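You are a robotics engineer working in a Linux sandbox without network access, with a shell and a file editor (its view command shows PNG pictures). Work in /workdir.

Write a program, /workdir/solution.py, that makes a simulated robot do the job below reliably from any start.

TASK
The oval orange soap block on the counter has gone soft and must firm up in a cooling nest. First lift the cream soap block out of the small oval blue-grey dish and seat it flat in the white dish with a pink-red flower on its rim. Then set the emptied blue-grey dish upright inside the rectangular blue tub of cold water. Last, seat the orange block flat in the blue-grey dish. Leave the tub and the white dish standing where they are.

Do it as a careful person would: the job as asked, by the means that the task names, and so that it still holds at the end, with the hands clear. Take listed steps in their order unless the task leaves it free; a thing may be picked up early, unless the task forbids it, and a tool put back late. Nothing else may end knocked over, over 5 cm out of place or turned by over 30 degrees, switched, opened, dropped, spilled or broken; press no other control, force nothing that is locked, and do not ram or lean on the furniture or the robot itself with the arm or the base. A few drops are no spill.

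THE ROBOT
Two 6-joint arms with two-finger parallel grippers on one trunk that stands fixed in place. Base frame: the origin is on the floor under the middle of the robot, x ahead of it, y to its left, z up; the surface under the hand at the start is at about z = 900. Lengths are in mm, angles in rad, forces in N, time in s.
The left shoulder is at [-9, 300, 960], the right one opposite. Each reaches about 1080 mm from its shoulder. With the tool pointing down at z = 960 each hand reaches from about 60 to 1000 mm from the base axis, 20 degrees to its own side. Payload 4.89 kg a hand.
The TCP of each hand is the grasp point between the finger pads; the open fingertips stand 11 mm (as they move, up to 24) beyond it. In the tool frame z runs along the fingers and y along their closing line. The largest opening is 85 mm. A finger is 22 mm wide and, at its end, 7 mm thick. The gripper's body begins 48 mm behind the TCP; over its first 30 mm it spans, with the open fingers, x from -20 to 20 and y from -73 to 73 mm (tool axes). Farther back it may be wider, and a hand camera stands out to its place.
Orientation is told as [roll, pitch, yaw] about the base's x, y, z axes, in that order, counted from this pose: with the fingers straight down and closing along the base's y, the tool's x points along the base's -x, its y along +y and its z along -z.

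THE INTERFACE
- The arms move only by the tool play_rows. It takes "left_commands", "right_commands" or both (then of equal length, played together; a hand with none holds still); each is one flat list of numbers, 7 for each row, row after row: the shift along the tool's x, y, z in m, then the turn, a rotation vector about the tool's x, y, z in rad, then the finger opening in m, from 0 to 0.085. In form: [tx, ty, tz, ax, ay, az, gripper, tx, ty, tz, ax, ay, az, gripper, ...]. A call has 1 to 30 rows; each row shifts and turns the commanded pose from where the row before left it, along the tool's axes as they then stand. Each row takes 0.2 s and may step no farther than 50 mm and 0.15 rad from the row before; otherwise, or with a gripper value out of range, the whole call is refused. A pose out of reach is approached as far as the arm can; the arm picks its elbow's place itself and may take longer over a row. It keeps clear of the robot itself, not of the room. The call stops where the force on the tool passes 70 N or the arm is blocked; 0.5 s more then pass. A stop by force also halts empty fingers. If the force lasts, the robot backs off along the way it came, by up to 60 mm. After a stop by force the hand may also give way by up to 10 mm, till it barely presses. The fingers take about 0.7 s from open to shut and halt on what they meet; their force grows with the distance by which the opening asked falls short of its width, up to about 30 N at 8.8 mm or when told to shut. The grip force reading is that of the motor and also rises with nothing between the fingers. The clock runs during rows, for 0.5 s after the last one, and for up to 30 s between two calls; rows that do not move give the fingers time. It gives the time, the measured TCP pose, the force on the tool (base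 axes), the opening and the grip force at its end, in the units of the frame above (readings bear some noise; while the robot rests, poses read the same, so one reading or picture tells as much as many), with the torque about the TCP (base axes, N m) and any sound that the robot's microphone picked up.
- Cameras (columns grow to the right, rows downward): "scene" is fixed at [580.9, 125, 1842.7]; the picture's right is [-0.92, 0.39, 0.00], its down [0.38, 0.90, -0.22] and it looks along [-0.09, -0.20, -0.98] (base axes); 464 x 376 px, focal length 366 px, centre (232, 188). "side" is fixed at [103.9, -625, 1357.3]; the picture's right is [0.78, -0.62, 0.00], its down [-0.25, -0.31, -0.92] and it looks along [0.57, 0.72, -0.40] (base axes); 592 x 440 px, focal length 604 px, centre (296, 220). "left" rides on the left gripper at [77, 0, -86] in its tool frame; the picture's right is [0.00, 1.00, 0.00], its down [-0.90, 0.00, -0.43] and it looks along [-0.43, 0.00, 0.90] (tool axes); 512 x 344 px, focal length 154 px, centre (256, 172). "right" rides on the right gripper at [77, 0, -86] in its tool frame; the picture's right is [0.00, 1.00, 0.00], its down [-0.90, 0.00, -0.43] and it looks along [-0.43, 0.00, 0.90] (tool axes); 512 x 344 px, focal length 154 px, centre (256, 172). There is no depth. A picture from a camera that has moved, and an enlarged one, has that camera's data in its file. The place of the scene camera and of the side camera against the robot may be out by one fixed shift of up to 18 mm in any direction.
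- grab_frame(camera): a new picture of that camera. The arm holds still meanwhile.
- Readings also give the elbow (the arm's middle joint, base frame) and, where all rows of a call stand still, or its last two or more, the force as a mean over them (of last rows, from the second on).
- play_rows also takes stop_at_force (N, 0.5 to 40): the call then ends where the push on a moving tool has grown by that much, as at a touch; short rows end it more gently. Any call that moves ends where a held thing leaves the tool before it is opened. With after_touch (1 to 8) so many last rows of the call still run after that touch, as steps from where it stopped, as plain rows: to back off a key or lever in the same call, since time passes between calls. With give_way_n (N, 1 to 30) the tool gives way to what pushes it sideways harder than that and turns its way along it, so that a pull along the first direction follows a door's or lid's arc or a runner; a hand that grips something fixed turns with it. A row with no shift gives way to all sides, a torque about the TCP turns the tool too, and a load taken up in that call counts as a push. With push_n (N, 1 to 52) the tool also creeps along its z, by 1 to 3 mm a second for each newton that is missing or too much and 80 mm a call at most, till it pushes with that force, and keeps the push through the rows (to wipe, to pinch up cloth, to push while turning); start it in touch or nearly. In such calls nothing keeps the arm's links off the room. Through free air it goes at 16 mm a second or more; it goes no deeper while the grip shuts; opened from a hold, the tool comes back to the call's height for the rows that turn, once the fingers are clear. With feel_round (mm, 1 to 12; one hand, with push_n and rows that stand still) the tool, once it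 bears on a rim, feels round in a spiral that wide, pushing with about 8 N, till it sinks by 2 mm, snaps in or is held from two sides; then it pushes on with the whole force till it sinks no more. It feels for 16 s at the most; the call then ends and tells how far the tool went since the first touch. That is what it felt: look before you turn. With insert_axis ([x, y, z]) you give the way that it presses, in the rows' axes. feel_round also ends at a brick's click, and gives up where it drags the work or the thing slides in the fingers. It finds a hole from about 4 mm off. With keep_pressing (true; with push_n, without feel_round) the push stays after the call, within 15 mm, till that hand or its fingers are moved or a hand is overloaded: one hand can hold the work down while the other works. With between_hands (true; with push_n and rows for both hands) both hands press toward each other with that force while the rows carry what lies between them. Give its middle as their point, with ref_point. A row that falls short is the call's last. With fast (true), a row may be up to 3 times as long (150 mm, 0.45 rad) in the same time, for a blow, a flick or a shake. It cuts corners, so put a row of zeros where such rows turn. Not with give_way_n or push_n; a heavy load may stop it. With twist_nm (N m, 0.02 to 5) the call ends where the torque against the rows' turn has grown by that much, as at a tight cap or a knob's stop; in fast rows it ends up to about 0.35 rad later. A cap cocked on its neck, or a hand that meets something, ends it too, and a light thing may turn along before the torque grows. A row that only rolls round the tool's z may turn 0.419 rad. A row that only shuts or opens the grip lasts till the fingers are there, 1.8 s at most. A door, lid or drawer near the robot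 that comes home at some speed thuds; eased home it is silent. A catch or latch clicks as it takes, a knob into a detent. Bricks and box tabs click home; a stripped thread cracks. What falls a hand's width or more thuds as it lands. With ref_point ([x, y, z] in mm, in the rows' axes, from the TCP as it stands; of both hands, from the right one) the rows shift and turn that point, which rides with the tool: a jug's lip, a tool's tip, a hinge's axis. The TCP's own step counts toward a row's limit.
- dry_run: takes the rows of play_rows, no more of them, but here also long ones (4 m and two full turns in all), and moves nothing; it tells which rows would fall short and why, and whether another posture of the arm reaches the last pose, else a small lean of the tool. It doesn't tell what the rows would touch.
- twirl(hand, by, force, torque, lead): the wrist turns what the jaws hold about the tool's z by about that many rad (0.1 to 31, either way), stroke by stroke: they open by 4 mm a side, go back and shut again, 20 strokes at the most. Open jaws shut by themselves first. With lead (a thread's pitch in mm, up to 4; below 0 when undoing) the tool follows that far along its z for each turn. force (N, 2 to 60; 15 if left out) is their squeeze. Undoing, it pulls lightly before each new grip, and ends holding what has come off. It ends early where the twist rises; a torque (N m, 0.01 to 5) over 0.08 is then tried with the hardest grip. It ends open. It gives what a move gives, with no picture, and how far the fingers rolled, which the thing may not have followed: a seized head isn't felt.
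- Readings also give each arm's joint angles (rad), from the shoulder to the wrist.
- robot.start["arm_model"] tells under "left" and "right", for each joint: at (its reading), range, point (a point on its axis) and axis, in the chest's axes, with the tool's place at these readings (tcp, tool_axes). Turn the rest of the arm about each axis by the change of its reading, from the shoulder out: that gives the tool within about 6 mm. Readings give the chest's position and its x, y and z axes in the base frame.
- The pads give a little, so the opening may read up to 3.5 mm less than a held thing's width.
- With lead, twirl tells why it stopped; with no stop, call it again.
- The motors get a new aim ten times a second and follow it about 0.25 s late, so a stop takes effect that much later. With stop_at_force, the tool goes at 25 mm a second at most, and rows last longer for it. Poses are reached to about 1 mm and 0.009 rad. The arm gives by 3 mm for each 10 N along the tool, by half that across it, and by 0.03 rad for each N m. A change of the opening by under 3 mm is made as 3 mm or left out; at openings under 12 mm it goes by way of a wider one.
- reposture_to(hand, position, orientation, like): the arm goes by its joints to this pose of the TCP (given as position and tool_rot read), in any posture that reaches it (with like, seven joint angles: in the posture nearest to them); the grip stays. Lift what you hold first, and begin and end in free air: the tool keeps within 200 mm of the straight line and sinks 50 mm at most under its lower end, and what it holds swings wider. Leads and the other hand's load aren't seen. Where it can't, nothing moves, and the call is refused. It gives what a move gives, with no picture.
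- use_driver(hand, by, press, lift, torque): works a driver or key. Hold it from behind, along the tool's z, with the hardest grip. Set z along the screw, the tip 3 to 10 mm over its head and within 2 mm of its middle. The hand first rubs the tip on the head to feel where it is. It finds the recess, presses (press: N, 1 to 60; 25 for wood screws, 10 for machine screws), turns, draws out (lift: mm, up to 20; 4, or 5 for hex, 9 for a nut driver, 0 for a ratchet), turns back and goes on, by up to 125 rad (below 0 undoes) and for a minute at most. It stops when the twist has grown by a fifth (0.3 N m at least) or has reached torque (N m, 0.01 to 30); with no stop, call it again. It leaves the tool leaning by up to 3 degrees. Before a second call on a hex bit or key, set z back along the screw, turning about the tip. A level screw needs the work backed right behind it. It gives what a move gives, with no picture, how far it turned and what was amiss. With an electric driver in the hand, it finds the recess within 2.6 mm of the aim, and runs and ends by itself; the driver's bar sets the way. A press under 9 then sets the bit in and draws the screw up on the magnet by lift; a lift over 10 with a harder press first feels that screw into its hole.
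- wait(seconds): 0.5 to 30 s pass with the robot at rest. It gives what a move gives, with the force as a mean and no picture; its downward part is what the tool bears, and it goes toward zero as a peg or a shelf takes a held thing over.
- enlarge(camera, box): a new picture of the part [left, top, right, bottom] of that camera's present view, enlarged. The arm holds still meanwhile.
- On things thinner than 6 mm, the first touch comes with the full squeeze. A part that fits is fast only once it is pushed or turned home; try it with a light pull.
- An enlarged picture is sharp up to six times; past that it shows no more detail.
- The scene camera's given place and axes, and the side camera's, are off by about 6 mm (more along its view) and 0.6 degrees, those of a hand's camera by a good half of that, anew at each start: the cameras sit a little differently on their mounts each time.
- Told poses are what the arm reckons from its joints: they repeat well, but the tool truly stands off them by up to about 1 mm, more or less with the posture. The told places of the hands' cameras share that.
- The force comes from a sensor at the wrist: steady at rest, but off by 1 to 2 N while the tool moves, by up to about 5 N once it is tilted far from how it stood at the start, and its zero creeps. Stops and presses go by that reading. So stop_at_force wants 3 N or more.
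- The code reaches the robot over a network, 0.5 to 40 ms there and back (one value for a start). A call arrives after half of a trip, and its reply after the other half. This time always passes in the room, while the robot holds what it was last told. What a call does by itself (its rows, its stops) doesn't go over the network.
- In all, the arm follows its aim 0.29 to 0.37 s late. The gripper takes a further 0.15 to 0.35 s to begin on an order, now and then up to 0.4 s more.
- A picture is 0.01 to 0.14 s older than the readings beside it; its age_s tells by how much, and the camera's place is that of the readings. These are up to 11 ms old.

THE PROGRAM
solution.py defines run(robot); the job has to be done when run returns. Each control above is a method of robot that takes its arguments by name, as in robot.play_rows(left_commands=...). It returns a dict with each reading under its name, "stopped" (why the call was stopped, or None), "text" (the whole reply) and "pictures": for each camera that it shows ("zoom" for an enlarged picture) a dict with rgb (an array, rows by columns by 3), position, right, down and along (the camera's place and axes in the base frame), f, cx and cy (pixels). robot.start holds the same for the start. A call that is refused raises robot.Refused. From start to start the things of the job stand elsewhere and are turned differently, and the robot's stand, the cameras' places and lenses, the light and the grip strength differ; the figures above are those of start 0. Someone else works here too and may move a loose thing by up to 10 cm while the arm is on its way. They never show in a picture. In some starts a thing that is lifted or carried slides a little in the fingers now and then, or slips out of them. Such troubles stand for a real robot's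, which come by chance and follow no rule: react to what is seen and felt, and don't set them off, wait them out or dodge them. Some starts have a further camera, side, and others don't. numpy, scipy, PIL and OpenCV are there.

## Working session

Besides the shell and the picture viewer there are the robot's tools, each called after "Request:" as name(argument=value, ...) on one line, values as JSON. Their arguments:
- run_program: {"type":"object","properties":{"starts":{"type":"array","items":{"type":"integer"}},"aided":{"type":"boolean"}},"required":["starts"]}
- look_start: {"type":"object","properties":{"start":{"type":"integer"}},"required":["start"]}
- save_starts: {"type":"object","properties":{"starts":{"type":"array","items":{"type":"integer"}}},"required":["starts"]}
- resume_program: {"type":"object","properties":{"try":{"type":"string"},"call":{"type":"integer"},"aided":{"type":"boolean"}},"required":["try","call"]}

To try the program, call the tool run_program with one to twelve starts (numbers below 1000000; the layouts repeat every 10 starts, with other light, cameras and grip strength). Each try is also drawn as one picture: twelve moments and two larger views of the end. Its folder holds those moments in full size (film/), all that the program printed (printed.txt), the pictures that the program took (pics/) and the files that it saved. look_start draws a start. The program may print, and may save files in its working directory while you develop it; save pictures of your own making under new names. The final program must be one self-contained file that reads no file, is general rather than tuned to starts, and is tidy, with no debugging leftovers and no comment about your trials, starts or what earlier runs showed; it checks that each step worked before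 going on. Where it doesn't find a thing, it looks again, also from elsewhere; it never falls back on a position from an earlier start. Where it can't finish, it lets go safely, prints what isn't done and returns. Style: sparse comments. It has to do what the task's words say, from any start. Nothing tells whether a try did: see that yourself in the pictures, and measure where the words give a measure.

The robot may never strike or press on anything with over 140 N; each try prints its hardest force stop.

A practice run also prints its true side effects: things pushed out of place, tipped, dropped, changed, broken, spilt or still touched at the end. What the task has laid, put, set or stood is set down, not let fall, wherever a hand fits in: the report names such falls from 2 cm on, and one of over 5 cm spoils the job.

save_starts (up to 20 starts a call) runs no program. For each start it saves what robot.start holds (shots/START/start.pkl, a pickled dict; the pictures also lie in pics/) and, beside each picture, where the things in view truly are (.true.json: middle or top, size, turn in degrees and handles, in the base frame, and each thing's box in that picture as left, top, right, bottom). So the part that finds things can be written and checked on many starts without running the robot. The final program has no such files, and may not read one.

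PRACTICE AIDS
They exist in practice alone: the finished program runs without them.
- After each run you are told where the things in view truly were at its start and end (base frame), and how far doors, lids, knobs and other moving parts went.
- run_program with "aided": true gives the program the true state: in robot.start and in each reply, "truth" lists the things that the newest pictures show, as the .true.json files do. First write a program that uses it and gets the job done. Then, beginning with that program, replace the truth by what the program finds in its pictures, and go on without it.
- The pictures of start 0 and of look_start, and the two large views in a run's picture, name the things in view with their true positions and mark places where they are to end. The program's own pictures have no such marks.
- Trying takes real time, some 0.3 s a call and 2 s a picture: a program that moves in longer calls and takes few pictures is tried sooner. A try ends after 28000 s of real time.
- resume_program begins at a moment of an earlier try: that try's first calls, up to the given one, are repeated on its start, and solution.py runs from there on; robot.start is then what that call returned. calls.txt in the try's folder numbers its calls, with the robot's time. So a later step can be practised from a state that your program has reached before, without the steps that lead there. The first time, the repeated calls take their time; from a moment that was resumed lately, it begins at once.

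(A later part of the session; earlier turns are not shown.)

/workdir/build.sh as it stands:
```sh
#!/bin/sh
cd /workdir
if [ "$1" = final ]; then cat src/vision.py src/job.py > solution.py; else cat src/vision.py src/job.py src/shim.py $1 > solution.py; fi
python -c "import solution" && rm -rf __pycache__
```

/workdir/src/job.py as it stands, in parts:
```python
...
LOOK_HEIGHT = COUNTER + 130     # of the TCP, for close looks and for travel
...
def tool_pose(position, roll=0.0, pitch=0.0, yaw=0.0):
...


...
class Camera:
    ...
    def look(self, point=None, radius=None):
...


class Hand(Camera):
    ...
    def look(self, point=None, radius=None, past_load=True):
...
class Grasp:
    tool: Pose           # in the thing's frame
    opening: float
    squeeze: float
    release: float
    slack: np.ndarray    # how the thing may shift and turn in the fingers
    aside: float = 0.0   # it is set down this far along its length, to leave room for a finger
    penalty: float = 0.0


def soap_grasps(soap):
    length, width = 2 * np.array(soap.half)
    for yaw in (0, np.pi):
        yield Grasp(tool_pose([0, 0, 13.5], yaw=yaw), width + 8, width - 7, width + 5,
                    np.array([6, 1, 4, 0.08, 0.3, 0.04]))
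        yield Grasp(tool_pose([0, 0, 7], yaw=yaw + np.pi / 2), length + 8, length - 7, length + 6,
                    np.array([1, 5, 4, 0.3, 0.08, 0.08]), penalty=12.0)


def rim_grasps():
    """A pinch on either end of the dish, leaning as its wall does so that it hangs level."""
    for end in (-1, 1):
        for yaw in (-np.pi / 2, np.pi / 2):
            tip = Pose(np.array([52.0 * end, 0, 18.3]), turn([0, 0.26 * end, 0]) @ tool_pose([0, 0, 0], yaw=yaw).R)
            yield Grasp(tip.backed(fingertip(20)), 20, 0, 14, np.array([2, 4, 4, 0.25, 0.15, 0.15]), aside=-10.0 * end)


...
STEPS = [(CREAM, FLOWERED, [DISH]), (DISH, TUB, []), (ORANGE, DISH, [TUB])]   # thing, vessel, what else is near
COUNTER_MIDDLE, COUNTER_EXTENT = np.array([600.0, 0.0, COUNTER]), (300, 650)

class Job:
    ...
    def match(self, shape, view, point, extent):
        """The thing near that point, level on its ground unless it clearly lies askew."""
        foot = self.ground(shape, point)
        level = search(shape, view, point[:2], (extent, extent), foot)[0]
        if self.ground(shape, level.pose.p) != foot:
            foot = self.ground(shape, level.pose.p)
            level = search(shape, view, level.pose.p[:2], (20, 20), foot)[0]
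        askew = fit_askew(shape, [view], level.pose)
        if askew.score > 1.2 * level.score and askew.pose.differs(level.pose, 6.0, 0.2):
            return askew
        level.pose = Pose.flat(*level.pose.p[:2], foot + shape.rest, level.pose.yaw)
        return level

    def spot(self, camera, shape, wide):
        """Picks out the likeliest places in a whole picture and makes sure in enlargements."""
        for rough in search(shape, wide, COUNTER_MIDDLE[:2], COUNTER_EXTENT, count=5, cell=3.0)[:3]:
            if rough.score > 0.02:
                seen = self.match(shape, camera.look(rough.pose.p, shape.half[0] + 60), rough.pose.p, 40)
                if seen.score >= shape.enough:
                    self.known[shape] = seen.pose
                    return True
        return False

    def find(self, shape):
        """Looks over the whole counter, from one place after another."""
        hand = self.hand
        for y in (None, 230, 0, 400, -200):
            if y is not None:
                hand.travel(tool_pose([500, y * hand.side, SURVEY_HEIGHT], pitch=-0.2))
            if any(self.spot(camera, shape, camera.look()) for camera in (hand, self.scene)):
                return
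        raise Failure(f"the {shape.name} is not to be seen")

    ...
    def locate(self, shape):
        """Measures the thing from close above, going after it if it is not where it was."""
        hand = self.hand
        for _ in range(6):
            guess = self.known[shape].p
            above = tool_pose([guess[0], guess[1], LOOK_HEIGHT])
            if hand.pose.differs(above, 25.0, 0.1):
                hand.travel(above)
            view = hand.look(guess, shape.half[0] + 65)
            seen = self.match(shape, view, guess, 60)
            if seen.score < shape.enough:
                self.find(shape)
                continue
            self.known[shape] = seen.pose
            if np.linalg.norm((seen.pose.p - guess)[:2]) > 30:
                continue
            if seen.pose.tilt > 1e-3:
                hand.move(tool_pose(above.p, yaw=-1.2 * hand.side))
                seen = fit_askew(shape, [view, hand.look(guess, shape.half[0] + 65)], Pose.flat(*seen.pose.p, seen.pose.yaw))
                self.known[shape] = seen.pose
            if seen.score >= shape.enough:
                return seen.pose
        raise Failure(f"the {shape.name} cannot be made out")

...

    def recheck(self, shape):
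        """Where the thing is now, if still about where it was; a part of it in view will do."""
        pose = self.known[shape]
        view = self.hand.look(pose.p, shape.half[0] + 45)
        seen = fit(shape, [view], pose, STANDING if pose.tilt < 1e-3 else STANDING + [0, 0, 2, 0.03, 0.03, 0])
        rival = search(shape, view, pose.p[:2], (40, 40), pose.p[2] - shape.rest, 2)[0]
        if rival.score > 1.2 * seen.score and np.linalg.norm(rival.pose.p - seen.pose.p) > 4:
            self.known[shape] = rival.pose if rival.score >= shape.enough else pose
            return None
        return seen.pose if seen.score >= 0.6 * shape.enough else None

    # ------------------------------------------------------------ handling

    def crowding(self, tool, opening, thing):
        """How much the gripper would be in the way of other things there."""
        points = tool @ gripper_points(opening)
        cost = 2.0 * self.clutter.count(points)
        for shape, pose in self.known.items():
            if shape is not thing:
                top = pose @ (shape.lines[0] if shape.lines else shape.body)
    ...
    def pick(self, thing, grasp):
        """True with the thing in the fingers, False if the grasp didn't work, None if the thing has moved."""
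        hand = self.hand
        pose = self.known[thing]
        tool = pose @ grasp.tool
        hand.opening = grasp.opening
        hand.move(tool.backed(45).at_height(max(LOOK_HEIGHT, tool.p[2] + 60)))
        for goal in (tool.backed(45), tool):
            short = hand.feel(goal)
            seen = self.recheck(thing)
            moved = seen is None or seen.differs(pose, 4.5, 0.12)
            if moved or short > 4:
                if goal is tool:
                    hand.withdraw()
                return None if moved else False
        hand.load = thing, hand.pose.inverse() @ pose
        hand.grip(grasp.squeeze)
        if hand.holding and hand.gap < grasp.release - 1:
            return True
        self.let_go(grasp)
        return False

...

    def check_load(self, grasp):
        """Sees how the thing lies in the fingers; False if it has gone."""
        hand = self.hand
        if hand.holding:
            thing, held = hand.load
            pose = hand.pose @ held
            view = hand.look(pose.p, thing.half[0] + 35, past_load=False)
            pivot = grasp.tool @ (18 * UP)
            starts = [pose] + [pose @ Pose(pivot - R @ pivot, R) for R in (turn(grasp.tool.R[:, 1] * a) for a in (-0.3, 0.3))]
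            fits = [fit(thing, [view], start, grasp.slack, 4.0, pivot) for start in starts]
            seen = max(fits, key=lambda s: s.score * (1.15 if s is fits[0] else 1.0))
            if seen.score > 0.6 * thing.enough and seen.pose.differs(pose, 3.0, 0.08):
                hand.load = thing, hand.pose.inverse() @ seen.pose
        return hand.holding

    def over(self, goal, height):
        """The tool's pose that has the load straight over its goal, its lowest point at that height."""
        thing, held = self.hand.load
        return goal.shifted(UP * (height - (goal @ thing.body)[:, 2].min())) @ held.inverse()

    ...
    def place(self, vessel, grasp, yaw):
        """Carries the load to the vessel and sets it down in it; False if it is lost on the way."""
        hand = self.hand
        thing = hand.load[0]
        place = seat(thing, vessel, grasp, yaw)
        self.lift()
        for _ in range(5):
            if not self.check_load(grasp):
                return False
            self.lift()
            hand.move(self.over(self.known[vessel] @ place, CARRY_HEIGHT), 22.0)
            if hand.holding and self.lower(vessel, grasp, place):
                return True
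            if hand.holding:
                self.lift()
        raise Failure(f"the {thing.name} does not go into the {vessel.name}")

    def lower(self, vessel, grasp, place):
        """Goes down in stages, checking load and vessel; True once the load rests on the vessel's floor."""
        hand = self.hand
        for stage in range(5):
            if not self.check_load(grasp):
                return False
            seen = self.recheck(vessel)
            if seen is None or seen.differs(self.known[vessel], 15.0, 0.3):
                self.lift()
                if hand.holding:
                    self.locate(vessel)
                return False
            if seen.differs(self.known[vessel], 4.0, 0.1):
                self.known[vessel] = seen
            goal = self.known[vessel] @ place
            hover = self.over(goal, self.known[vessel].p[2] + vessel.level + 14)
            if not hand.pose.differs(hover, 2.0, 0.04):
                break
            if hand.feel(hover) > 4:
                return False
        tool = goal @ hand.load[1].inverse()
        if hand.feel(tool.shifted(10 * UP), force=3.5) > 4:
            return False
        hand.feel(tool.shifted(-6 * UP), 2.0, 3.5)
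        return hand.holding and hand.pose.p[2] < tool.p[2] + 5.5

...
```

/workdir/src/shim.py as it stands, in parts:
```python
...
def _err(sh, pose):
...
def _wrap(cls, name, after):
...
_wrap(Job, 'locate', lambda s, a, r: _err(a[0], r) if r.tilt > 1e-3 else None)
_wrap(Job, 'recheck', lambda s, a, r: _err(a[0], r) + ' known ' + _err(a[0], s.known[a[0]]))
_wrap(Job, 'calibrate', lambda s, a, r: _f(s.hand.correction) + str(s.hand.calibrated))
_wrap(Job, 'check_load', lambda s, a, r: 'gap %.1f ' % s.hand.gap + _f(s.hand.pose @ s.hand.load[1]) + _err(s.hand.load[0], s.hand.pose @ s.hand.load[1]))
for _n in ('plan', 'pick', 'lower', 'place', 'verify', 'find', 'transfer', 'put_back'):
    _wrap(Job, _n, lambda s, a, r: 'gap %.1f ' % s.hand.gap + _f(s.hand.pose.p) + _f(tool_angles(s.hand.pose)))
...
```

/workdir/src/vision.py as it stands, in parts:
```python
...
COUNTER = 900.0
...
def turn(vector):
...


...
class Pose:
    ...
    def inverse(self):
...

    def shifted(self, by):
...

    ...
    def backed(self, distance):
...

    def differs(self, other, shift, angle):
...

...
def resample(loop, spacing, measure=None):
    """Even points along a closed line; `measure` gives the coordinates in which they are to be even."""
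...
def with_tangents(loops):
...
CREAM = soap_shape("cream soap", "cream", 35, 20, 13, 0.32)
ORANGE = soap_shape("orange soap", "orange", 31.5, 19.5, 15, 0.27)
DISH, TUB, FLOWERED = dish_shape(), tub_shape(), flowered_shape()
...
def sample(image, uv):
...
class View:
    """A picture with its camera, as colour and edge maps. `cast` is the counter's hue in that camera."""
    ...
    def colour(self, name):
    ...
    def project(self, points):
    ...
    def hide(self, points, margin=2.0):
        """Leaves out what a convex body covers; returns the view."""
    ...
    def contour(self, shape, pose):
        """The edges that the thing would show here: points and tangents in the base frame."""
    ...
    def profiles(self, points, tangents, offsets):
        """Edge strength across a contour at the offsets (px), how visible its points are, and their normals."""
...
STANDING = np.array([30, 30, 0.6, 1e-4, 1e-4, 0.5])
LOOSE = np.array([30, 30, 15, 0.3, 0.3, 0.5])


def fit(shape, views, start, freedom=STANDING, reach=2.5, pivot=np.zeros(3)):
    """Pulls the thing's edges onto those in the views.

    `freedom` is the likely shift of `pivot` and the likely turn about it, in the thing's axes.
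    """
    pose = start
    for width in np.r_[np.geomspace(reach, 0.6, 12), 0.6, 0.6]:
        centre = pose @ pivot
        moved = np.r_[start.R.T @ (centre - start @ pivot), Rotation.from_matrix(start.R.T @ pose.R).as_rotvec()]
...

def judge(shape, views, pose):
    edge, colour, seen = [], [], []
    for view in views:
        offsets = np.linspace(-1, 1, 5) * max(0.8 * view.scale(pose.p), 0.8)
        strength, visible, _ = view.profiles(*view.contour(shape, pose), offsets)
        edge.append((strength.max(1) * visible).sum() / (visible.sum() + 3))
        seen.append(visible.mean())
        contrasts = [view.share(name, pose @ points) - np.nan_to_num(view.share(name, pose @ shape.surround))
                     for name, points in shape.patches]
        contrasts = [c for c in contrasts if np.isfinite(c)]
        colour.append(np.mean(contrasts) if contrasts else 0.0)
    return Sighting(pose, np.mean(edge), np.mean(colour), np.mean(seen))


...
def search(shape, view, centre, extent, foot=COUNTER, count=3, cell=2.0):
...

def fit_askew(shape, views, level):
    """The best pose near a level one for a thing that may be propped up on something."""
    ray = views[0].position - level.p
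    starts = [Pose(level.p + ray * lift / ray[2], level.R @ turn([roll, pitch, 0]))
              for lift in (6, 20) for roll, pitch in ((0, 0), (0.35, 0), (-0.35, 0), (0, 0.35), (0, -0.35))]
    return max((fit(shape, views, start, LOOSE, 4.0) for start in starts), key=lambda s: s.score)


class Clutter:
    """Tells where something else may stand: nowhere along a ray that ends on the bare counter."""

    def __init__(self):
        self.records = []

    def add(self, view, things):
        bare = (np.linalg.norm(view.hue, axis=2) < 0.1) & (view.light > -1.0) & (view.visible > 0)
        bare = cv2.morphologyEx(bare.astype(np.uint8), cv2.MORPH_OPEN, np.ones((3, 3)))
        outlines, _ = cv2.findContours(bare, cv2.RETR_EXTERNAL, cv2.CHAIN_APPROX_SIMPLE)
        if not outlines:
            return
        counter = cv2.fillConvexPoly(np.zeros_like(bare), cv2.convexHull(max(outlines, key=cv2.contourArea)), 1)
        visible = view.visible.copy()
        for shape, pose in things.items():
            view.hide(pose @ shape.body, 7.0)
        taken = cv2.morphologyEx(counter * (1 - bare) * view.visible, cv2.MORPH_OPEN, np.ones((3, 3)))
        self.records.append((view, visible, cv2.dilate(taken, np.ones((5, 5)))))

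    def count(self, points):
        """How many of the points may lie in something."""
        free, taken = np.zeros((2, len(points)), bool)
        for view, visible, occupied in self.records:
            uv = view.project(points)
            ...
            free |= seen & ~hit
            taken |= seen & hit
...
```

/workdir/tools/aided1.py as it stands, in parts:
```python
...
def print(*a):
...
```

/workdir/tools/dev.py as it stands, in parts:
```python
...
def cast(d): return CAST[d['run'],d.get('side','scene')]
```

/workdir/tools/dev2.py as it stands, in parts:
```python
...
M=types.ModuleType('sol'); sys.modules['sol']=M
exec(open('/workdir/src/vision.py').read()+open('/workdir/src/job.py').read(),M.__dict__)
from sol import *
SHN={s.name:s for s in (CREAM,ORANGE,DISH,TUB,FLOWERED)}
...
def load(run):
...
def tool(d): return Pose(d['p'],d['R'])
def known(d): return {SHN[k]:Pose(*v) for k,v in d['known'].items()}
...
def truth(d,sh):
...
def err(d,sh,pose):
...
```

View /workdir/out/a.png

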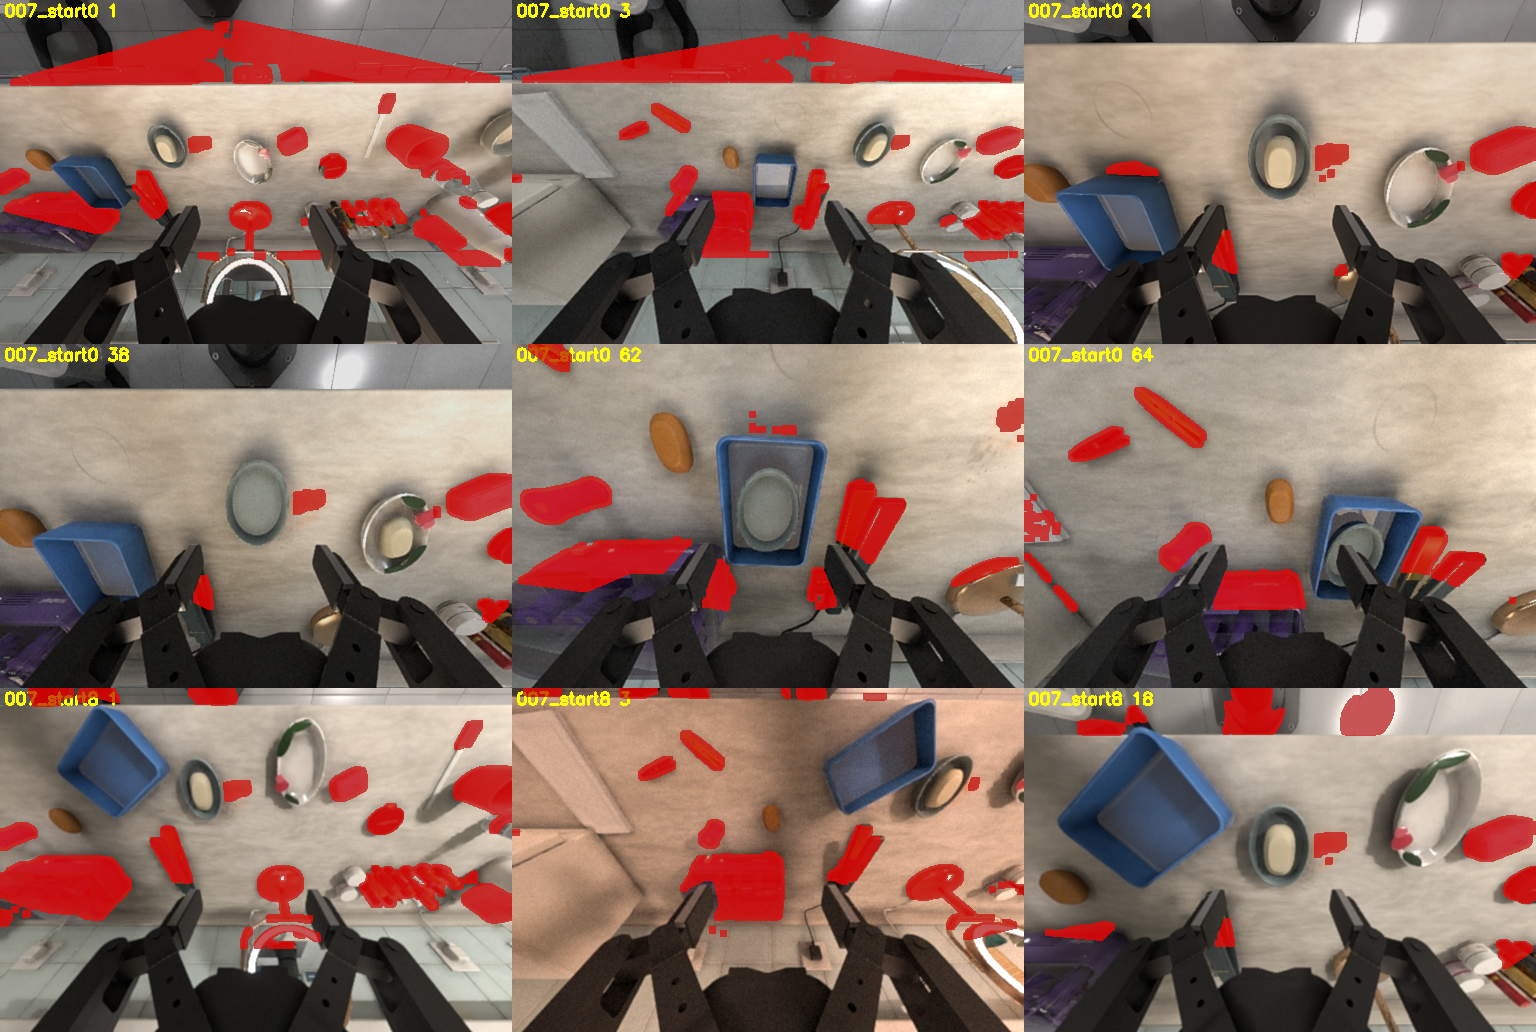

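View /workdir/out/b.png

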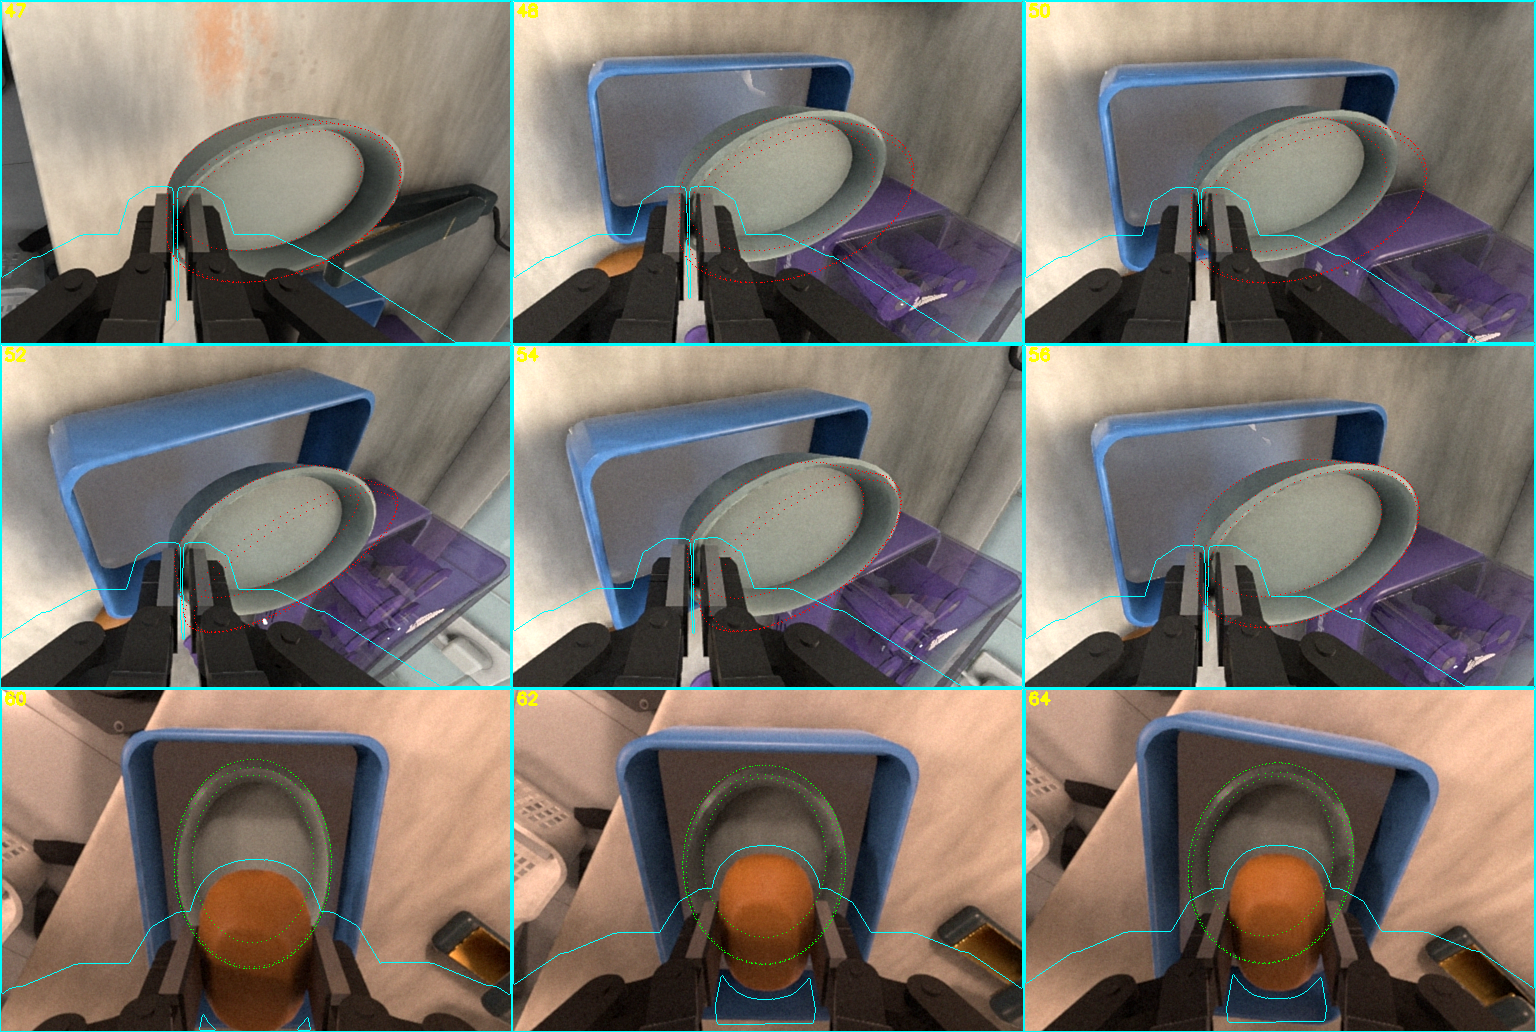

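```bash
cd /workdir; python - <<'E'
s=open('src/vision.py').read()
a=s.index('def fit(shape'); b=s.index('def judge(')
s=s[:a]+'''def fit(shape, views, start, freedom=STANDING, reach=2.5, frame=None):
    """Pulls the thing's edges onto those in the views.

    `freedom` is the likely shift along and turn about the axes of `frame`, by default the thing's own.
    """
    frame = frame or start
    pose, pivot = start, start.inverse() @ frame.p
    for width in np.r_[np.geomspace(reach, 0.6, 12), 0.6, 0.6]:
        centre = pose @ pivot
        moved = np.r_[(centre - frame.p) @ frame.R, Rotation.from_matrix(pose.R @ start.R.T).as_rotvec() @ frame.R]
        system, pull = np.diag(1 / freedom ** 2), -moved / freedom ** 2
        for view in views:
            points, tangents = view.contour(shape, pose)
            scale = view.scale(pose.p)
            sigma = max(width * scale, 0.8)
            offsets = np.linspace(-2.5, 2.5, 2 * int(2.5 * sigma) + 3) * sigma
            strength, _, normal = view.profiles(points, tangents, offsets)
            votes = strength ** 2 * np.exp(-0.5 * (offsets / sigma) ** 2)
            best = votes.max(1)
            weight = best / (best + 0.1) * (scale / sigma) ** 2 / 4
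            wanted = votes @ offsets / (votes.sum(1) + 1e-9) / scale
            motions = list(frame.R.T) + [np.cross(axis, points - centre) for axis in frame.R.T]
            uv = view.project(points)
            J = np.stack([((view.project(points + 0.01 * m) - uv) * normal).sum(1) for m in motions], 1) * 100 / scale
            system += J.T @ (J * weight[:, None])
            pull += 1.4 * J.T @ (wanted * weight)
        step = np.linalg.solve(system, pull)
        R = turn(frame.R @ step[3:]) @ pose.R
        pose = Pose(centre + frame.R @ step[:3] - R @ pivot, R)
    return judge(shape, views, pose)


'''+s[b:]
s=s.replace('''LOOSE = np.array([30, 30, 15, 0.3, 0.3, 0.5])
''','''LOOSE = np.array([30, 30, 15, 0.3, 0.3, 0.5])
UNMOVED = np.array([0.5, 0.5, 0.3, 0.003, 0.003, 0.01])
PINCHED = np.array([5, 0.7, 6, 0.08, 0.25, 0.05])
''')
s=s.replace('''class Clutter:''','''def fit_held(shape, view, pads, pose):
    """The best pose for a thing that may have slid or swung between the pads since it was at `pose`."""
    slips = [Pose(np.array([x, 0, z], float), turn([0, swing, 0]))
             for z in (0, 4, 8) for x, swing in ((0, 0), (0, 0.25), (0, -0.25), (5, 0), (-5, 0))]
    return max((fit(shape, [view], pads @ slip @ pads.inverse() @ pose, PINCHED, 3.5, pads) for slip in slips),
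               key=lambda s: s.score)


class Clutter:''')
a=s.index('    def add(self, view, things):'); b=s.index('    def count(self')
s=s[:a]+'''    def add(self, view, things):
        """Takes a whole picture whose upper edge is toward the robot."""
        smear = np.float32([0.8, -0.6])
        smeared = np.clip(view.hue @ smear, 0, 0.4) * (view.light > -0.35)
        taken = (np.linalg.norm(view.hue - smeared[..., None] * smear, axis=2) > 0.11) | (view.light < -1.1)
        counter_edge = np.argmax((view.visible * ~taken).mean(1) > 0.5)
        taken[:counter_edge] = False
        visible = view.visible.copy()
        for shape, pose in things.items():
            view.hide(pose @ shape.body, 7.0)
        taken = cv2.morphologyEx(taken * view.visible, cv2.MORPH_OPEN, np.ones((3, 3)))
        self.records.append((view, visible, cv2.dilate(taken, np.ones((5, 5)))))

'''+s[b:]
open('src/vision.py','w').write(s)

s=open('src/job.py').read()
s=s.replace('''    slack: np.ndarray    # how the thing may shift and turn in the fingers
''','')
s=s.replace('''width + 5,
                    np.array([6, 1, 4, 0.08, 0.3, 0.04]))''','width + 5)').replace('''length + 6,
                    np.array([1, 5, 4, 0.3, 0.08, 0.08]), penalty''','length + 6, penalty').replace("14, np.array([2, 4, 4, 0.25, 0.15, 0.15]), aside","14, aside")
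s=s.replace("52.0 * end, 0, 18.3","52.0 * end, 0, 16.8")
a=s.index('    def recheck('); b=s.index('    # ------------------------------------------------------------ handling')
s=s[:a]+'''    def still_there(self, shape):
        """Whether the thing is where it was measured; a part of it in view will do."""
        pose = self.known[shape]
        view = self.hand.look(pose.p, shape.half[0] + 45)
        here = fit(shape, [view], pose, UNMOVED, 1.5)
        rival = search(shape, view, pose.p[:2], (50, 50), pose.p[2] - shape.rest)[0]
        if rival.score > max(1.3 * here.score, 0.6 * shape.enough) and np.linalg.norm(rival.pose.p - pose.p) > 4:
            self.known[shape] = rival.pose
            return False
        return here.score >= 0.5 * shape.enough

'''+s[b:]
s=s.replace('''            seen = self.recheck(thing)
            moved = seen is None or seen.differs(pose, 4.5, 0.12)
''','''            moved = not self.still_there(thing)
''')
a=s.index('    def check_load('); b=s.index('    def over(')
s=s[:a]+'''    def check_load(self):
        """Sees how the thing lies in the fingers; False if it has gone."""
        hand = self.hand
        if hand.holding:
            thing, held = hand.load
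            pose, pads = hand.pose @ held, hand.pose.backed(-17)
            view = hand.look(pose.p, thing.half[0] + 30, past_load=False)
            here, rival = fit(thing, [view], pose, UNMOVED, 1.5), fit_held(thing, view, pads, pose)
            if rival.score > max(1.1 * here.score, 0.6 * thing.enough) and rival.pose.differs(pose, 2.5, 0.07):
                hand.load = thing, hand.pose.inverse() @ rival.pose
        return hand.holding

'''+s[b:]
s=s.replace("self.check_load(grasp)","self.check_load()").replace("self.lower(vessel, grasp, place)","self.lower(vessel, place)").replace("def lower(self, vessel, grasp, place)","def lower(self, vessel, place)")
s=s.replace('''            seen = self.recheck(vessel)
            if seen is None or seen.differs(self.known[vessel], 15.0, 0.3):
''','''            if not self.still_there(vessel):
''').replace('''            if seen.differs(self.known[vessel], 4.0, 0.1):
                self.known[vessel] = seen
''','')
open('src/job.py','w').write(s)
s=open('src/shim.py').read()
s=s.replace("_wrap(Job, 'recheck', lambda s, a, r: _err(a[0], r) + ' known '","_wrap(Job, 'still_there', lambda s, a, r: ' known '")
open('src/shim.py','w').write(s)
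E
cd tools; cat > u2.py <<'E'
from dev2 import *
import sol
for run in sys.argv[1:]:
  R=load(run)
  for d in R:
    if d['tag'].endswith('check_load'):
        sh,h=held(d); v=view(d,False); T=tool(d); pose=T@h; t0=time.time()
        here=fit(sh,[v],pose,UNMOVED,1.5); r=fit_held(sh,v,T.backed(-17),pose)
        print(run,d['i'],sh.name[:6],'here %.2f rival %.2f'%(here.score,r.score),err(d,sh,pose).round(1),err(d,sh,r.pose).round(1),'%.1fs'%(time.time()-t0))
    if 'recheck' in d['tag'] or 'still' in d['tag']:
        sh=[s for s in SHN.values() if s.name.split()[0]==d['tag'].split(':')[-1]][0]; v=view(d); pose=known(d)[sh]
        here=fit(sh,[v],pose,UNMOVED,1.5); r=search(sh,v,pose.p[:2],(50,50),pose.p[2]-sh.rest)[0]
        print('    ',d['i'],sh.name[:6],'here %.2f rival %.2f'%(here.score,r.score),err(d,sh,pose).round(1)[:4],err(d,sh,r.pose).round(1)[:4])
E
python u2.py 007_start0 007_start8; python u1.py >/dev/null
```

```text
     22 cream  here 0.60 rival 0.60 [ 0.8  0.2  0.  -0.1] [ 0.5  0.2  0.1 -0.2]
     23 cream  here 0.54 rival 0.53 [ 0.8  0.2  0.  -0.1] [ 0.4  0.2 -0.3  0.1]
007_start0 24 cream  here 0.38 rival 0.39 [ 0.6  0.   0.1 -0.1  0.1] [ 1.1  0.4 -1.8 -0.3  0.3] 0.1s
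007_start0 25 cream  here 0.35 rival 0.39 [ 0.8  0.3  1.  -0.5 -2.7] [ 1.3  0.4 -1.2 -0.8 -1.9] 0.1s
     26 flower here 0.36 rival 0.36 [0.7 0.4 0.  1.4] [ 0.7  0.2 -0.2  1.2]
007_start0 27 cream  here 0.34 rival 0.36 [ 1.  -0.3  0.9 -0.4 -2.7] [ 1.6  0.2 -1.6 -0.8 -1.5] 0.1s
     28 flower here 0.36 rival 0.40 [0.7 0.4 0.  1.4] [ 0.2  0.  -0.6  0.5]
     39 blue-g here 0.36 rival 0.36 [0.2 1.  0.3 0.3] [0.8 1.3 0.1 0.1]
     40 blue-g here 0.30 rival 0.30 [0.2 1.  0.3 0.3] [ 1.   1.1 -0.4  0.1]
     45 blue-g here 0.37 rival 0.37 [-0.4  0.8  0.3 -0.3] [ 0.4  0.7 -0.2 -0.5]
     46 blue-g here 0.30 rival 0.30 [-0.4  0.8  0.3 -0.3] [ 0.5  0.4 -0.4 -0.4]
007_start0 47 blue-g here 0.21 rival 0.24 [ 1.3 -0.8 -0.8 -1.3  0.2] [ 5.3 -1.9 -7.   1.4  8. ] 0.2s
007_start0 48 blue-g here 0.00 rival 0.25 [ 0.2 -0.8 11.6  0.1 -4.7] [ 1.3  0.3 -1.8  1.9 -0.9] 0.2s
     49 blue t here 0.48 rival 0.48 [1.3 0.3 0.  0.1] [ 1.4 -0.   0.1  0.4]
007_start0 50 blue-g here 0.01 rival 0.31 [ 0.4 -0.8 12.5  0.1 -5. ] [ 1.4  0.6 -0.6  1.4 -0.2] 0.2s
     51 blue t here 0.47 rival 0.46 [1.3 0.3 0.  0.1] [ 1.4 -0.4  0.1  0.4]
007_start0 52 blue-g here 0.12 rival 0.35 [ -1.3   5.8  10.1   9.3 -14.6] [ 4.8 -1.3 -2.4 -1.   0.7] 0.2s
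     53 blue t here 0.32 rival 0.32 [1.3 0.3 0.  0.1] [1.6 0.1 0.1 0.1]
007_start0 54 blue-g here 0.15 rival 0.28 [ 2.6 -3.3  3.9  4.2 -7.6] [ 6.9 -1.3 -2.  -3.8 -0.1] 0.2s
     55 blue t here 0.42 rival 0.33 [1.3 0.3 0.  0.1] [ 1.3  4.  -0.7 -3.2]
007_start0 56 blue-g here 0.30 rival 0.34 [ 1.7  0.2 -0.9  1.7 -0.6] [ 5.2 -2.  -6.   2.1  3.8] 0.2s
     57 blue t here 0.48 rival 0.47 [1.3 0.3 0.  0.1] [ 1.6 -0.3  0.2  0.4]
     65 orange here 0.70 rival 0.70 [1.1 0.3 0.  0.1] [ 1.3  0.3 -0.6  0.1]
     66 orange here 0.56 rival 0.56 [1.1 0.3 0.  0.1] [ 1.2  0.3 -1.1 -0.1]
007_start0 67 orange here 0.45 rival 0.46 [0.9 0.2 0.6 0.1 0. ] [ 2.1  0.7 -1.6 -0.1  1.5] 0.1s
007_start0 68 orange here 0.35 rival 0.36 [ 1.4  0.3 -0.3  0.1  0.3] [ 2.9  0.6 -3.4  0.   2.9] 0.1s
     69 blue-g here 0.21 rival 0.21 [ 0.1  0.6  0.3 -0.1] [ 0.   0.6  0.1 -0.2]
007_start0 70 orange here 0.40 rival 0.41 [ 1.  -0.8  0.4 -0.3  0.3] [ 2.4 -0.1 -2.2 -0.2  4.1] 0.1s
     71 blue-g here 0.20 rival 0.18 [ 0.1  0.6  0.3 -0.1] [-0.1  5.1  0.6 10.3]
     19 cream  here 0.64 rival 0.65 [ 0.9  0.1  0.  -0.2] [0.2 0.6 0.6 0. ]
     20 cream  here 0.46 rival 0.47 [ 0.9  0.1  0.  -0.2] [0.2 0.8 0.4 0.2]
007_start8 21 cream  here 0.43 rival 0.47 [ 0.1  0.2  0.7 -0.2 -0.7] [ 0.2  1.7 -0.8  0.   2.8] 0.1s
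007_start8 22 cream  here 0.46 rival 0.46 [-0.1  0.4  0.3 -0.1  0.2] [-0.3  2.1 -2.1 -0.1  1.5] 0.1s
     23 flower here 0.47 rival 0.47 [ 1.1 -1.4  0.   1. ] [ 0.2 -0.4 -0.9  0.6]
007_start8 24 cream  here 0.45 rival 0.45 [-0.5  0.7  0.3 -0.1 -0.7] [-0.7  2.6 -2.  -0.2  1.8] 0.1s
     25 flower here 0.42 rival 0.43 [ 1.1 -1.4  0.   1. ] [-0.4 -0.3 -1.1  0.5]
     36 blue-g here -0.00 rival 0.06 [ 52.8 -62.3   0.3   3.3] [  4.4 -14.7  -0.3  -8.4]
     42 blue-g here 0.25 rival 0.25 [-0.  -0.9  0.3 -0.1] [ 0.7 -1.3  0.2  0.5]
     43 blue-g here 0.20 rival 0.20 [-0.  -0.9  0.3 -0.1] [ 0.5 -1.3  0.5  0. ]
007_start8 44 blue-g here 0.25 rival 0.24 [-0.6 -0.2 -1.5 -0.1 -0.5] [-1.6  0.2 -3.1  0.3  1.1] 0.2s
007_start8 45 blue-g here 0.24 rival 0.24 [-0.6  0.2 -1.6  0.6  0.2] [-0.3  1.4 -3.2 -0.1  0.7] 0.2s
     46 blue t here 0.44 rival 0.44 [ 0.5 -0.7  0.  -0.5] [ 1.3 -0.1 -0.1 -0.3]
007_start8 47 blue-g here 0.24 rival 0.25 [-0.4  0.5 -1.1  0.7  0.2] [-0.6  1.3 -2.1  0.   0.5] 0.2s
     48 blue t here 0.41 rival 0.41 [ 0.5 -0.7  0.  -0.5] [ 0.9 -0.1  0.1 -0.3]
     56 orange here 0.59 rival 0.59 [ 1.3 -0.7  0.   0.1] [ 0.7 -0.4 -0.5 -0.1]
     57 orange here 0.52 rival 0.52 [ 1.3 -0.7  0.   0.1] [ 1.1 -0.5 -1.  -0.1]
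007_start8 58 orange here 0.32 rival 0.46 [ 1.6  0.4  2.5  0.5 -2.5] [ 2.6 -0.  -2.6  0.4 -0.3] 0.1s
007_start8 59 orange here 0.36 rival 0.50 [ 1.3 -0.6  2.2 -0.  -4.9] [ 2.1 -1.5 -2.3  0.6 -4.6] 0.1s
     60 blue-g here 0.18 rival 0.20 [0.8 0.5 0.3 1.2] [ 0.5 -0.3  0.  -0.2]
007_start8 61 orange here 0.45 rival 0.52 [ 1.  -0.3  0.2  0.4 -6.9] [ 1.5 -1.  -0.8  0.7 -3.1] 0.1s
     62 blue-g here 0.13 rival 0.09 [0.8 0.5 0.3 1.2] [ -7.9  13.5   0.4 -29.1]
007_start8 63 orange here 0.45 rival 0.52 [ 1.  -1.1 -0.7  0.3 -6.9] [ 1.6 -1.8 -1.5  0.5 -3.6] 0.1s
     64 blue-g here 0.11 rival 0.14 [4.  2.1 0.4 9.7] [ 0.6 -0.1  0.5 -0.5]
```

View /workdir/out/a.png

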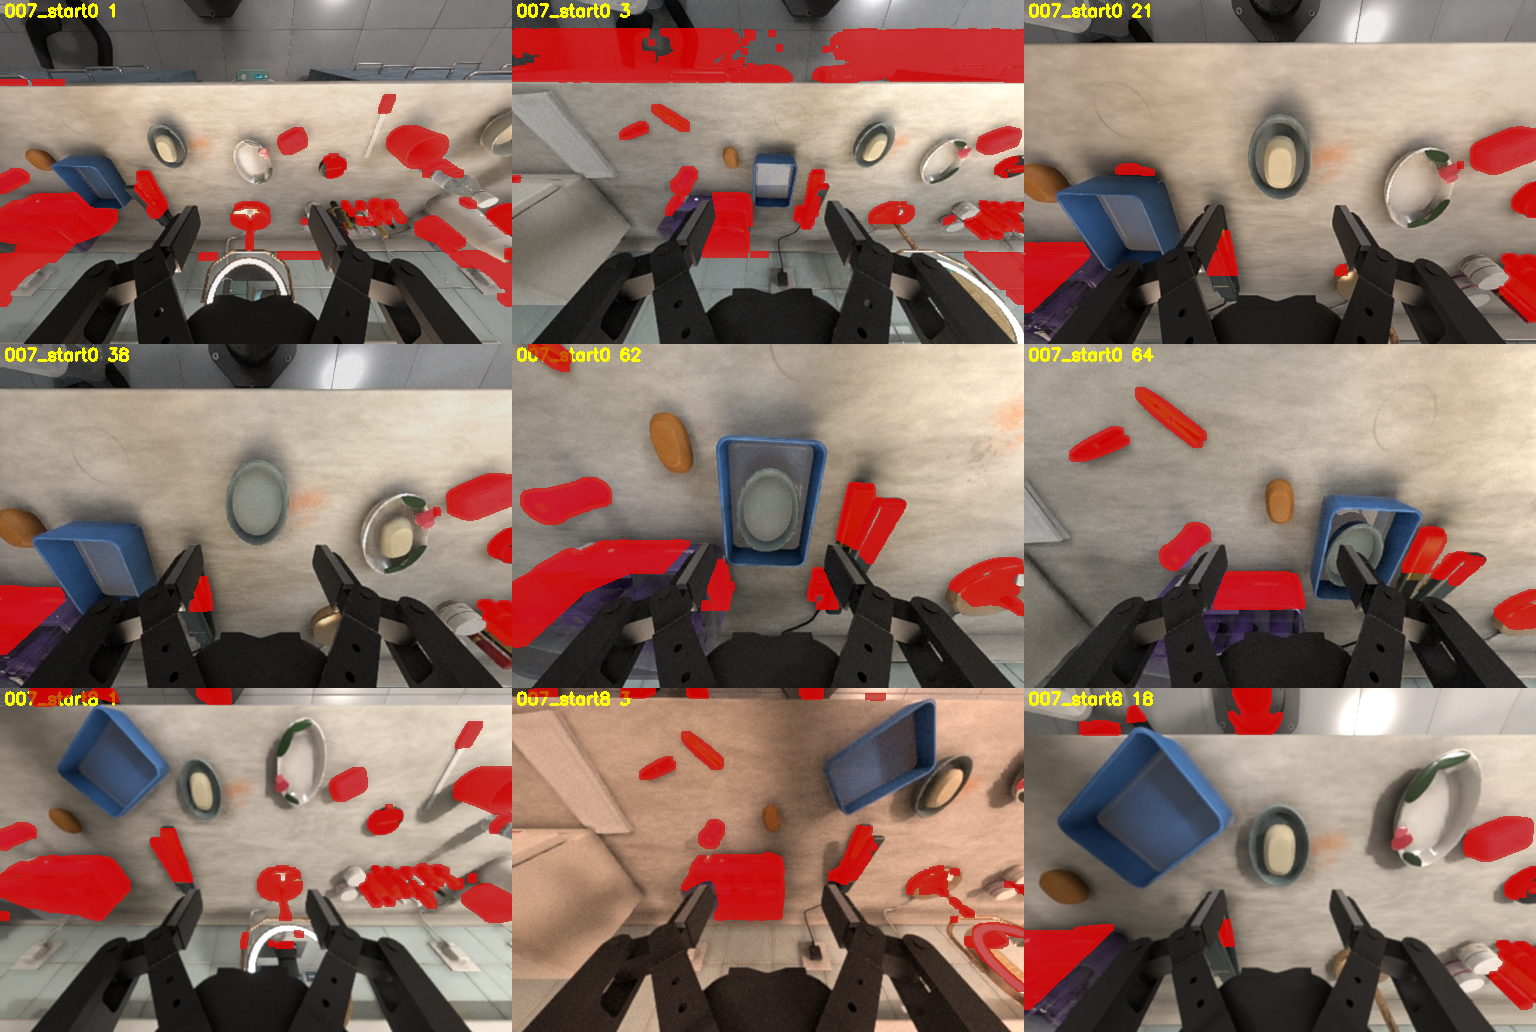

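```bash
cd /workdir/tools; cat > old.py <<'E'
# old aided records in the new record format
from dev2 import *
def load_old():
    CAL=pickle.load(open('/workdir/out/cal.pkl','rb')); out=[]
    for f in sorted(glob.glob('/workdir/runs/00[56]_start*/rec.pkl')):
        run=f.split('/')[-2]; cast={}
        for i,d in enumerate(pickle.load(open(f,'rb'))):
            k=d.get('side','scene')
            if k not in cast and d['tag'] in('survey','scene'): cast[k]=View(d['pic']).cast
            d.update(run=run,i=i,cast=cast[k])
            if k!='scene': d['corr']=-CAL[run,k][:3]
            for t in d['truth'].values(): t['at']=i+1 if t['at']==d['t'] else -1
            out.append(d)
    return out
OS=dict(cream=CREAM,orange=ORANGE,dish=DISH,tub=TUB,white=FLOWERED)
E
cat > u3.py <<'E'
from old import *
import sol
cases=[]
for d in load_old():
    if d['tag']=='gripped': sh=OS[d['thing']]; h=tool(d).inverse()@truth(d,sh)
    if d['tag'] in('lifted','over') and (2.5<d['gap']<12 or 34<d['gap']<44): cases.append((d,sh,tool(d)@h))
rng=np.random.default_rng(0); C=[]
for d,sh,pose in cases:
    v=view(d); pads=tool(d).backed(-17)
    for k in range(2):
        sl=Pose(np.array([rng.uniform(-3,3),0,rng.uniform(0,9)]),turn([rng.uniform(-.07,.07),rng.uniform(-.2,.2),0])) if k else Pose(np.zeros(3),np.eye(3))
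        C.append((d,sh,v,pads,pads@sl.inverse()@pads.inverse()@pose,k))
def starts(pads,pose,zs=(0,4,8),xs=((0, 0), (0, 0.25), (0, -0.25), (5, 0), (-5, 0))):
    return [pads@Pose(np.array([x,0,z],float),turn([0,s,0]))@pads.inverse()@pose for z in zs for x,s in xs]
def sil(sh,v,pose):
    pts=pose@sh.body; uv=v.project(pts); h=cv2.convexHull(uv.astype(np.float32),returnPoints=False)[:,0]; h=np.r_[h,h[0]]
    P,T=with_tangents([resample(pts[h],2*v.scale(pose.p),uv[h])]); uv=v.project(P); al=v.project(P+.5*T)-uv; n=al[:,::-1]*[1,-1]/np.linalg.norm(al,axis=1,keepdims=True)
    n*=np.sign(((uv-uv.mean(0))*n).sum(1))[:,None]*2*v.scale(pose.p)
    c=v.colour(sh.patches[0][0]); vis=sample(v.visible,uv+n)*sample(v.visible,uv-n)
    return ((sample(c,uv-n)-sample(c,uv+n))*vis).sum()/(vis.sum()+1)
res={}
for d,sh,v,pads,pose,k in C:
    F=[fit(sh,[v],s,PINCHED,3.5,pads) for s in starts(pads,pose)]
    F2=[fit(sh,[v],f.pose,PINCHED,2,pads) for f in F]
    for nm,G in(('1',F),('2',F2)):
        S=[sil(sh,v,f.pose) for f in G]
        for key,vals in(('score',[f.score for f in G]),('edge',[f.edge for f in G]),('edge*sil',[f.edge*s for f,s in zip(G,S)])):
            e=err(d,sh,G[np.argmax(vals)].pose); res.setdefault((sh.name[:6],nm+key),[]).append([np.hypot(*e[:2]),abs(e[2]),abs(e[3]),abs(e[4])])
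for k,e in sorted(res.items()):
    e=np.array(e); print(k,len(e),'mean',e.mean(0).round(1),'p90',np.percentile(e,90,axis=0).round(1),'max',e.max(0).round(1))
E
time python u3.py
```

```text
('blue-g', '1edge') 40 mean [1.2 1.  1.1 1.2] p90 [2.  1.9 2.  2. ] max [2.8 2.9 2.5 2.4]
('blue-g', '1edge*sil') 40 mean [1.2 1.  1.1 1.2] p90 [2.1 1.8 2.  2. ] max [2.7 2.9 2.6 2.4]
('blue-g', '1score') 40 mean [1.5 1.6 1.2 1.7] p90 [2.7 3.5 2.4 3.1] max [4.  5.7 3.4 5.4]
('blue-g', '2edge') 40 mean [1.3 1.1 1.5 1.3] p90 [2.2 2.2 2.6 2.3] max [2.7 2.9 3.1 2.6]
('blue-g', '2edge*sil') 40 mean [1.2 1.1 1.4 1.3] p90 [2.1 2.1 2.5 2.3] max [2.7 2.9 2.8 2.6]
('blue-g', '2score') 40 mean [1.4 1.3 1.6 1.6] p90 [2.6 2.3 2.8 2.4] max [4.  6.2 4.2 5.9]
('cream ', '1edge') 40 mean [0.9 1.3 0.3 1.5] p90 [1.5 2.  0.6 2.6] max [2.4 2.7 0.9 3.9]
('cream ', '1edge*sil') 40 mean [1.  1.4 0.3 1.4] p90 [1.5 2.3 0.6 2.6] max [2.4 2.7 0.9 2.8]
('cream ', '1score') 40 mean [0.9 1.9 0.4 2.5] p90 [1.5 2.4 0.7 2.8] max [ 2.4 14.6  1.4 25.4]
('cream ', '2edge') 40 mean [0.9 1.3 0.3 1.3] p90 [1.3 1.8 0.7 2.2] max [1.8 2.2 0.8 2.7]
('cream ', '2edge*sil') 40 mean [0.9 1.3 0.3 1.3] p90 [1.3 1.8 0.7 2.2] max [1.8 2.2 0.8 2.8]
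('cream ', '2score') 40 mean [0.9 1.9 0.4 2.5] p90 [1.4 1.9 0.7 2.4] max [ 1.8 15.1  0.8 26.7]
('orange', '1edge') 40 mean [1.1 1.4 0.4 2.2] p90 [1.9 2.4 1.  3.5] max [2.6 3.5 1.1 6.1]
('orange', '1edge*sil') 40 mean [1.1 1.4 0.3 2.2] p90 [1.9 2.7 1.  3.8] max [2.4 3.  1.1 5.2]
('orange', '1score') 40 mean [1.3 1.9 0.4 2.4] p90 [2.4 3.  1.  4.7] max [2.8 3.8 1.1 5.1]
('orange', '2edge') 40 mean [1.  1.1 0.4 1.8] p90 [1.8 2.2 1.2 3.3] max [2.3 2.8 1.2 5. ]
('orange', '2edge*sil') 40 mean [1.  1.1 0.4 1.6] p90 [1.7 2.2 1.2 3.4] max [2.3 2.8 1.2 5. ]
('orange', '2score') 40 mean [1.1 1.3 0.4 1.9] p90 [1.9 2.4 1.1 3.6] max [2.3 2.8 1.2 5.5]
real	0m39.924s
user	0m39.538s
sys	0m0.560s
```

```bash
cd /workdir; python - <<'E'
s=open('src/vision.py').read()
s=s.replace('''    return max((fit(shape, views, start, LOOSE, 4.0) for start in starts), key=lambda s: s.score)
''','''    return sharpest(shape, views, starts, LOOSE)
''')
s=s.replace('''    return max((fit(shape, [view], pads @ slip @ pads.inverse() @ pose, PINCHED, 3.5, pads) for slip in slips),
               key=lambda s: s.score)
''','''    return sharpest(shape, [view], [pads @ slip @ pads.inverse() @ pose for slip in slips], PINCHED, pads)
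''')
s=s.replace('''def fit_askew(''','''def sharpest(shape, views, starts, freedom, frame=None):
    fits = [fit(shape, views, start, freedom, 3.5, frame) for start in starts]
    best = max(fits, key=lambda s: s.edge * min(s.colour, 0.4))
    return fit(shape, views, best.pose, freedom, 1.5, frame)


def fit_askew(''')
open('src/vision.py','w').write(s)
s=open('src/job.py').read()
s=s.replace("if askew.score > 1.2 * level.score and askew.pose.differs(level.pose, 6.0, 0.2):","if askew.edge > 1.2 * level.edge and askew.score > level.score and askew.pose.differs(level.pose, 6.0, 0.2):")
s=s.replace("if rival.score > max(1.1 * here.score, 0.6 * thing.enough) and rival.pose.differs(pose, 2.5, 0.07):","if rival.edge > 1.1 * here.edge and rival.score > 0.6 * thing.enough and rival.pose.differs(pose, 2.5, 0.07):")
s=s.replace('''        for rough in search(shape, wide, COUNTER_MIDDLE[:2], COUNTER_EXTENT, count=5, cell=3.0)[:3]:
            if rough.score > 0.02:
                seen''','''        checked = []
        for rough in search(shape, wide, COUNTER_MIDDLE, COUNTER_EXTENT, count=6, cell=3.0):
            if rough.score > 0.02 and all(np.linalg.norm(rough.pose.p - p) > 30 for p in checked):
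                checked.append(rough.pose.p)
                seen''')
s=s.replace("np.array([600.0, 0.0, COUNTER]), (300, 650)","(600, 0), (300, 650)")
s=s.replace('''            if any(self.spot(camera, shape, camera.look()) for camera in (hand, self.scene)):
                return
''','''            below = np.array([hand.pose.p[0] + 80 * (y is not None), hand.pose.p[1], COUNTER])
            for camera, part in ((hand, ()), (hand, (below, 220)), (self.scene, ())):
                if self.spot(camera, shape, camera.look(*part)):
                    return
''')
s=s.replace('''            above = tool_pose([guess[0], guess[1], LOOK_HEIGHT])
''','''            above = tool_pose([guess[0], guess[1], LOOK_HEIGHT]).shifted(np.array([55, 0, 55]) if hand.load else 0)
''')
open('src/job.py','w').write(s)
s=open('src/shim.py').read()
s=s.replace("for _n in ('plan', 'pick'","""_C = []
_wrap(Job, 'crowding', lambda s, a, r: _C.append(int(round(r))))
def _pl(s, a, r):
    out = str(_C); _C.clear(); return out
_wrap(Job, 'plan', _pl)
for _n in ('pick'""")
open('src/shim.py','w').write(s)
E
./build.sh; cat > tools/logsum.py <<'E'
import sys,re,glob,numpy as np
for pat in sys.argv[1:]:
  for f in sorted(glob.glob(f'/workdir/runs/{pat}*/log.txt')):
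    print('==',f.split('/')[-2]); mins={}
    for l in open(f):
        l=l.rstrip(); m=re.search(r'ERR \[([^\]]*)\] y(\S+) tt(\d+)( \(old\))?',l); show=False
        if m:
            e=np.array(m[1].split(),float); t=float(l[:6])
            if t>25 and not m[4] and (np.abs(e).max()>3.2 or abs(float(m[2]))>4): show=True
            if int(m[3])>8: show=True
        m=re.search(r'match \((\S+)\).* t(\S+)\] s(\S+)',l)
        if m:
            if float(l[:6])>8: mins[m[1]]=min(mins.get(m[1],9),float(m[3]))
            if float(m[2])>0: show=True
        if re.search(r'-> (False|None)',l) and not re.search('transfer|calibrate',l): show=True
        if re.search(r'plan|held|SOUND|find|Trace|Error|END|locate|put_back|\]False',l): show=True
        if show: print(re.sub(r' +',' ',l)[:190])
    print('  min scores',mins)
E
```

```text
(no output)
```

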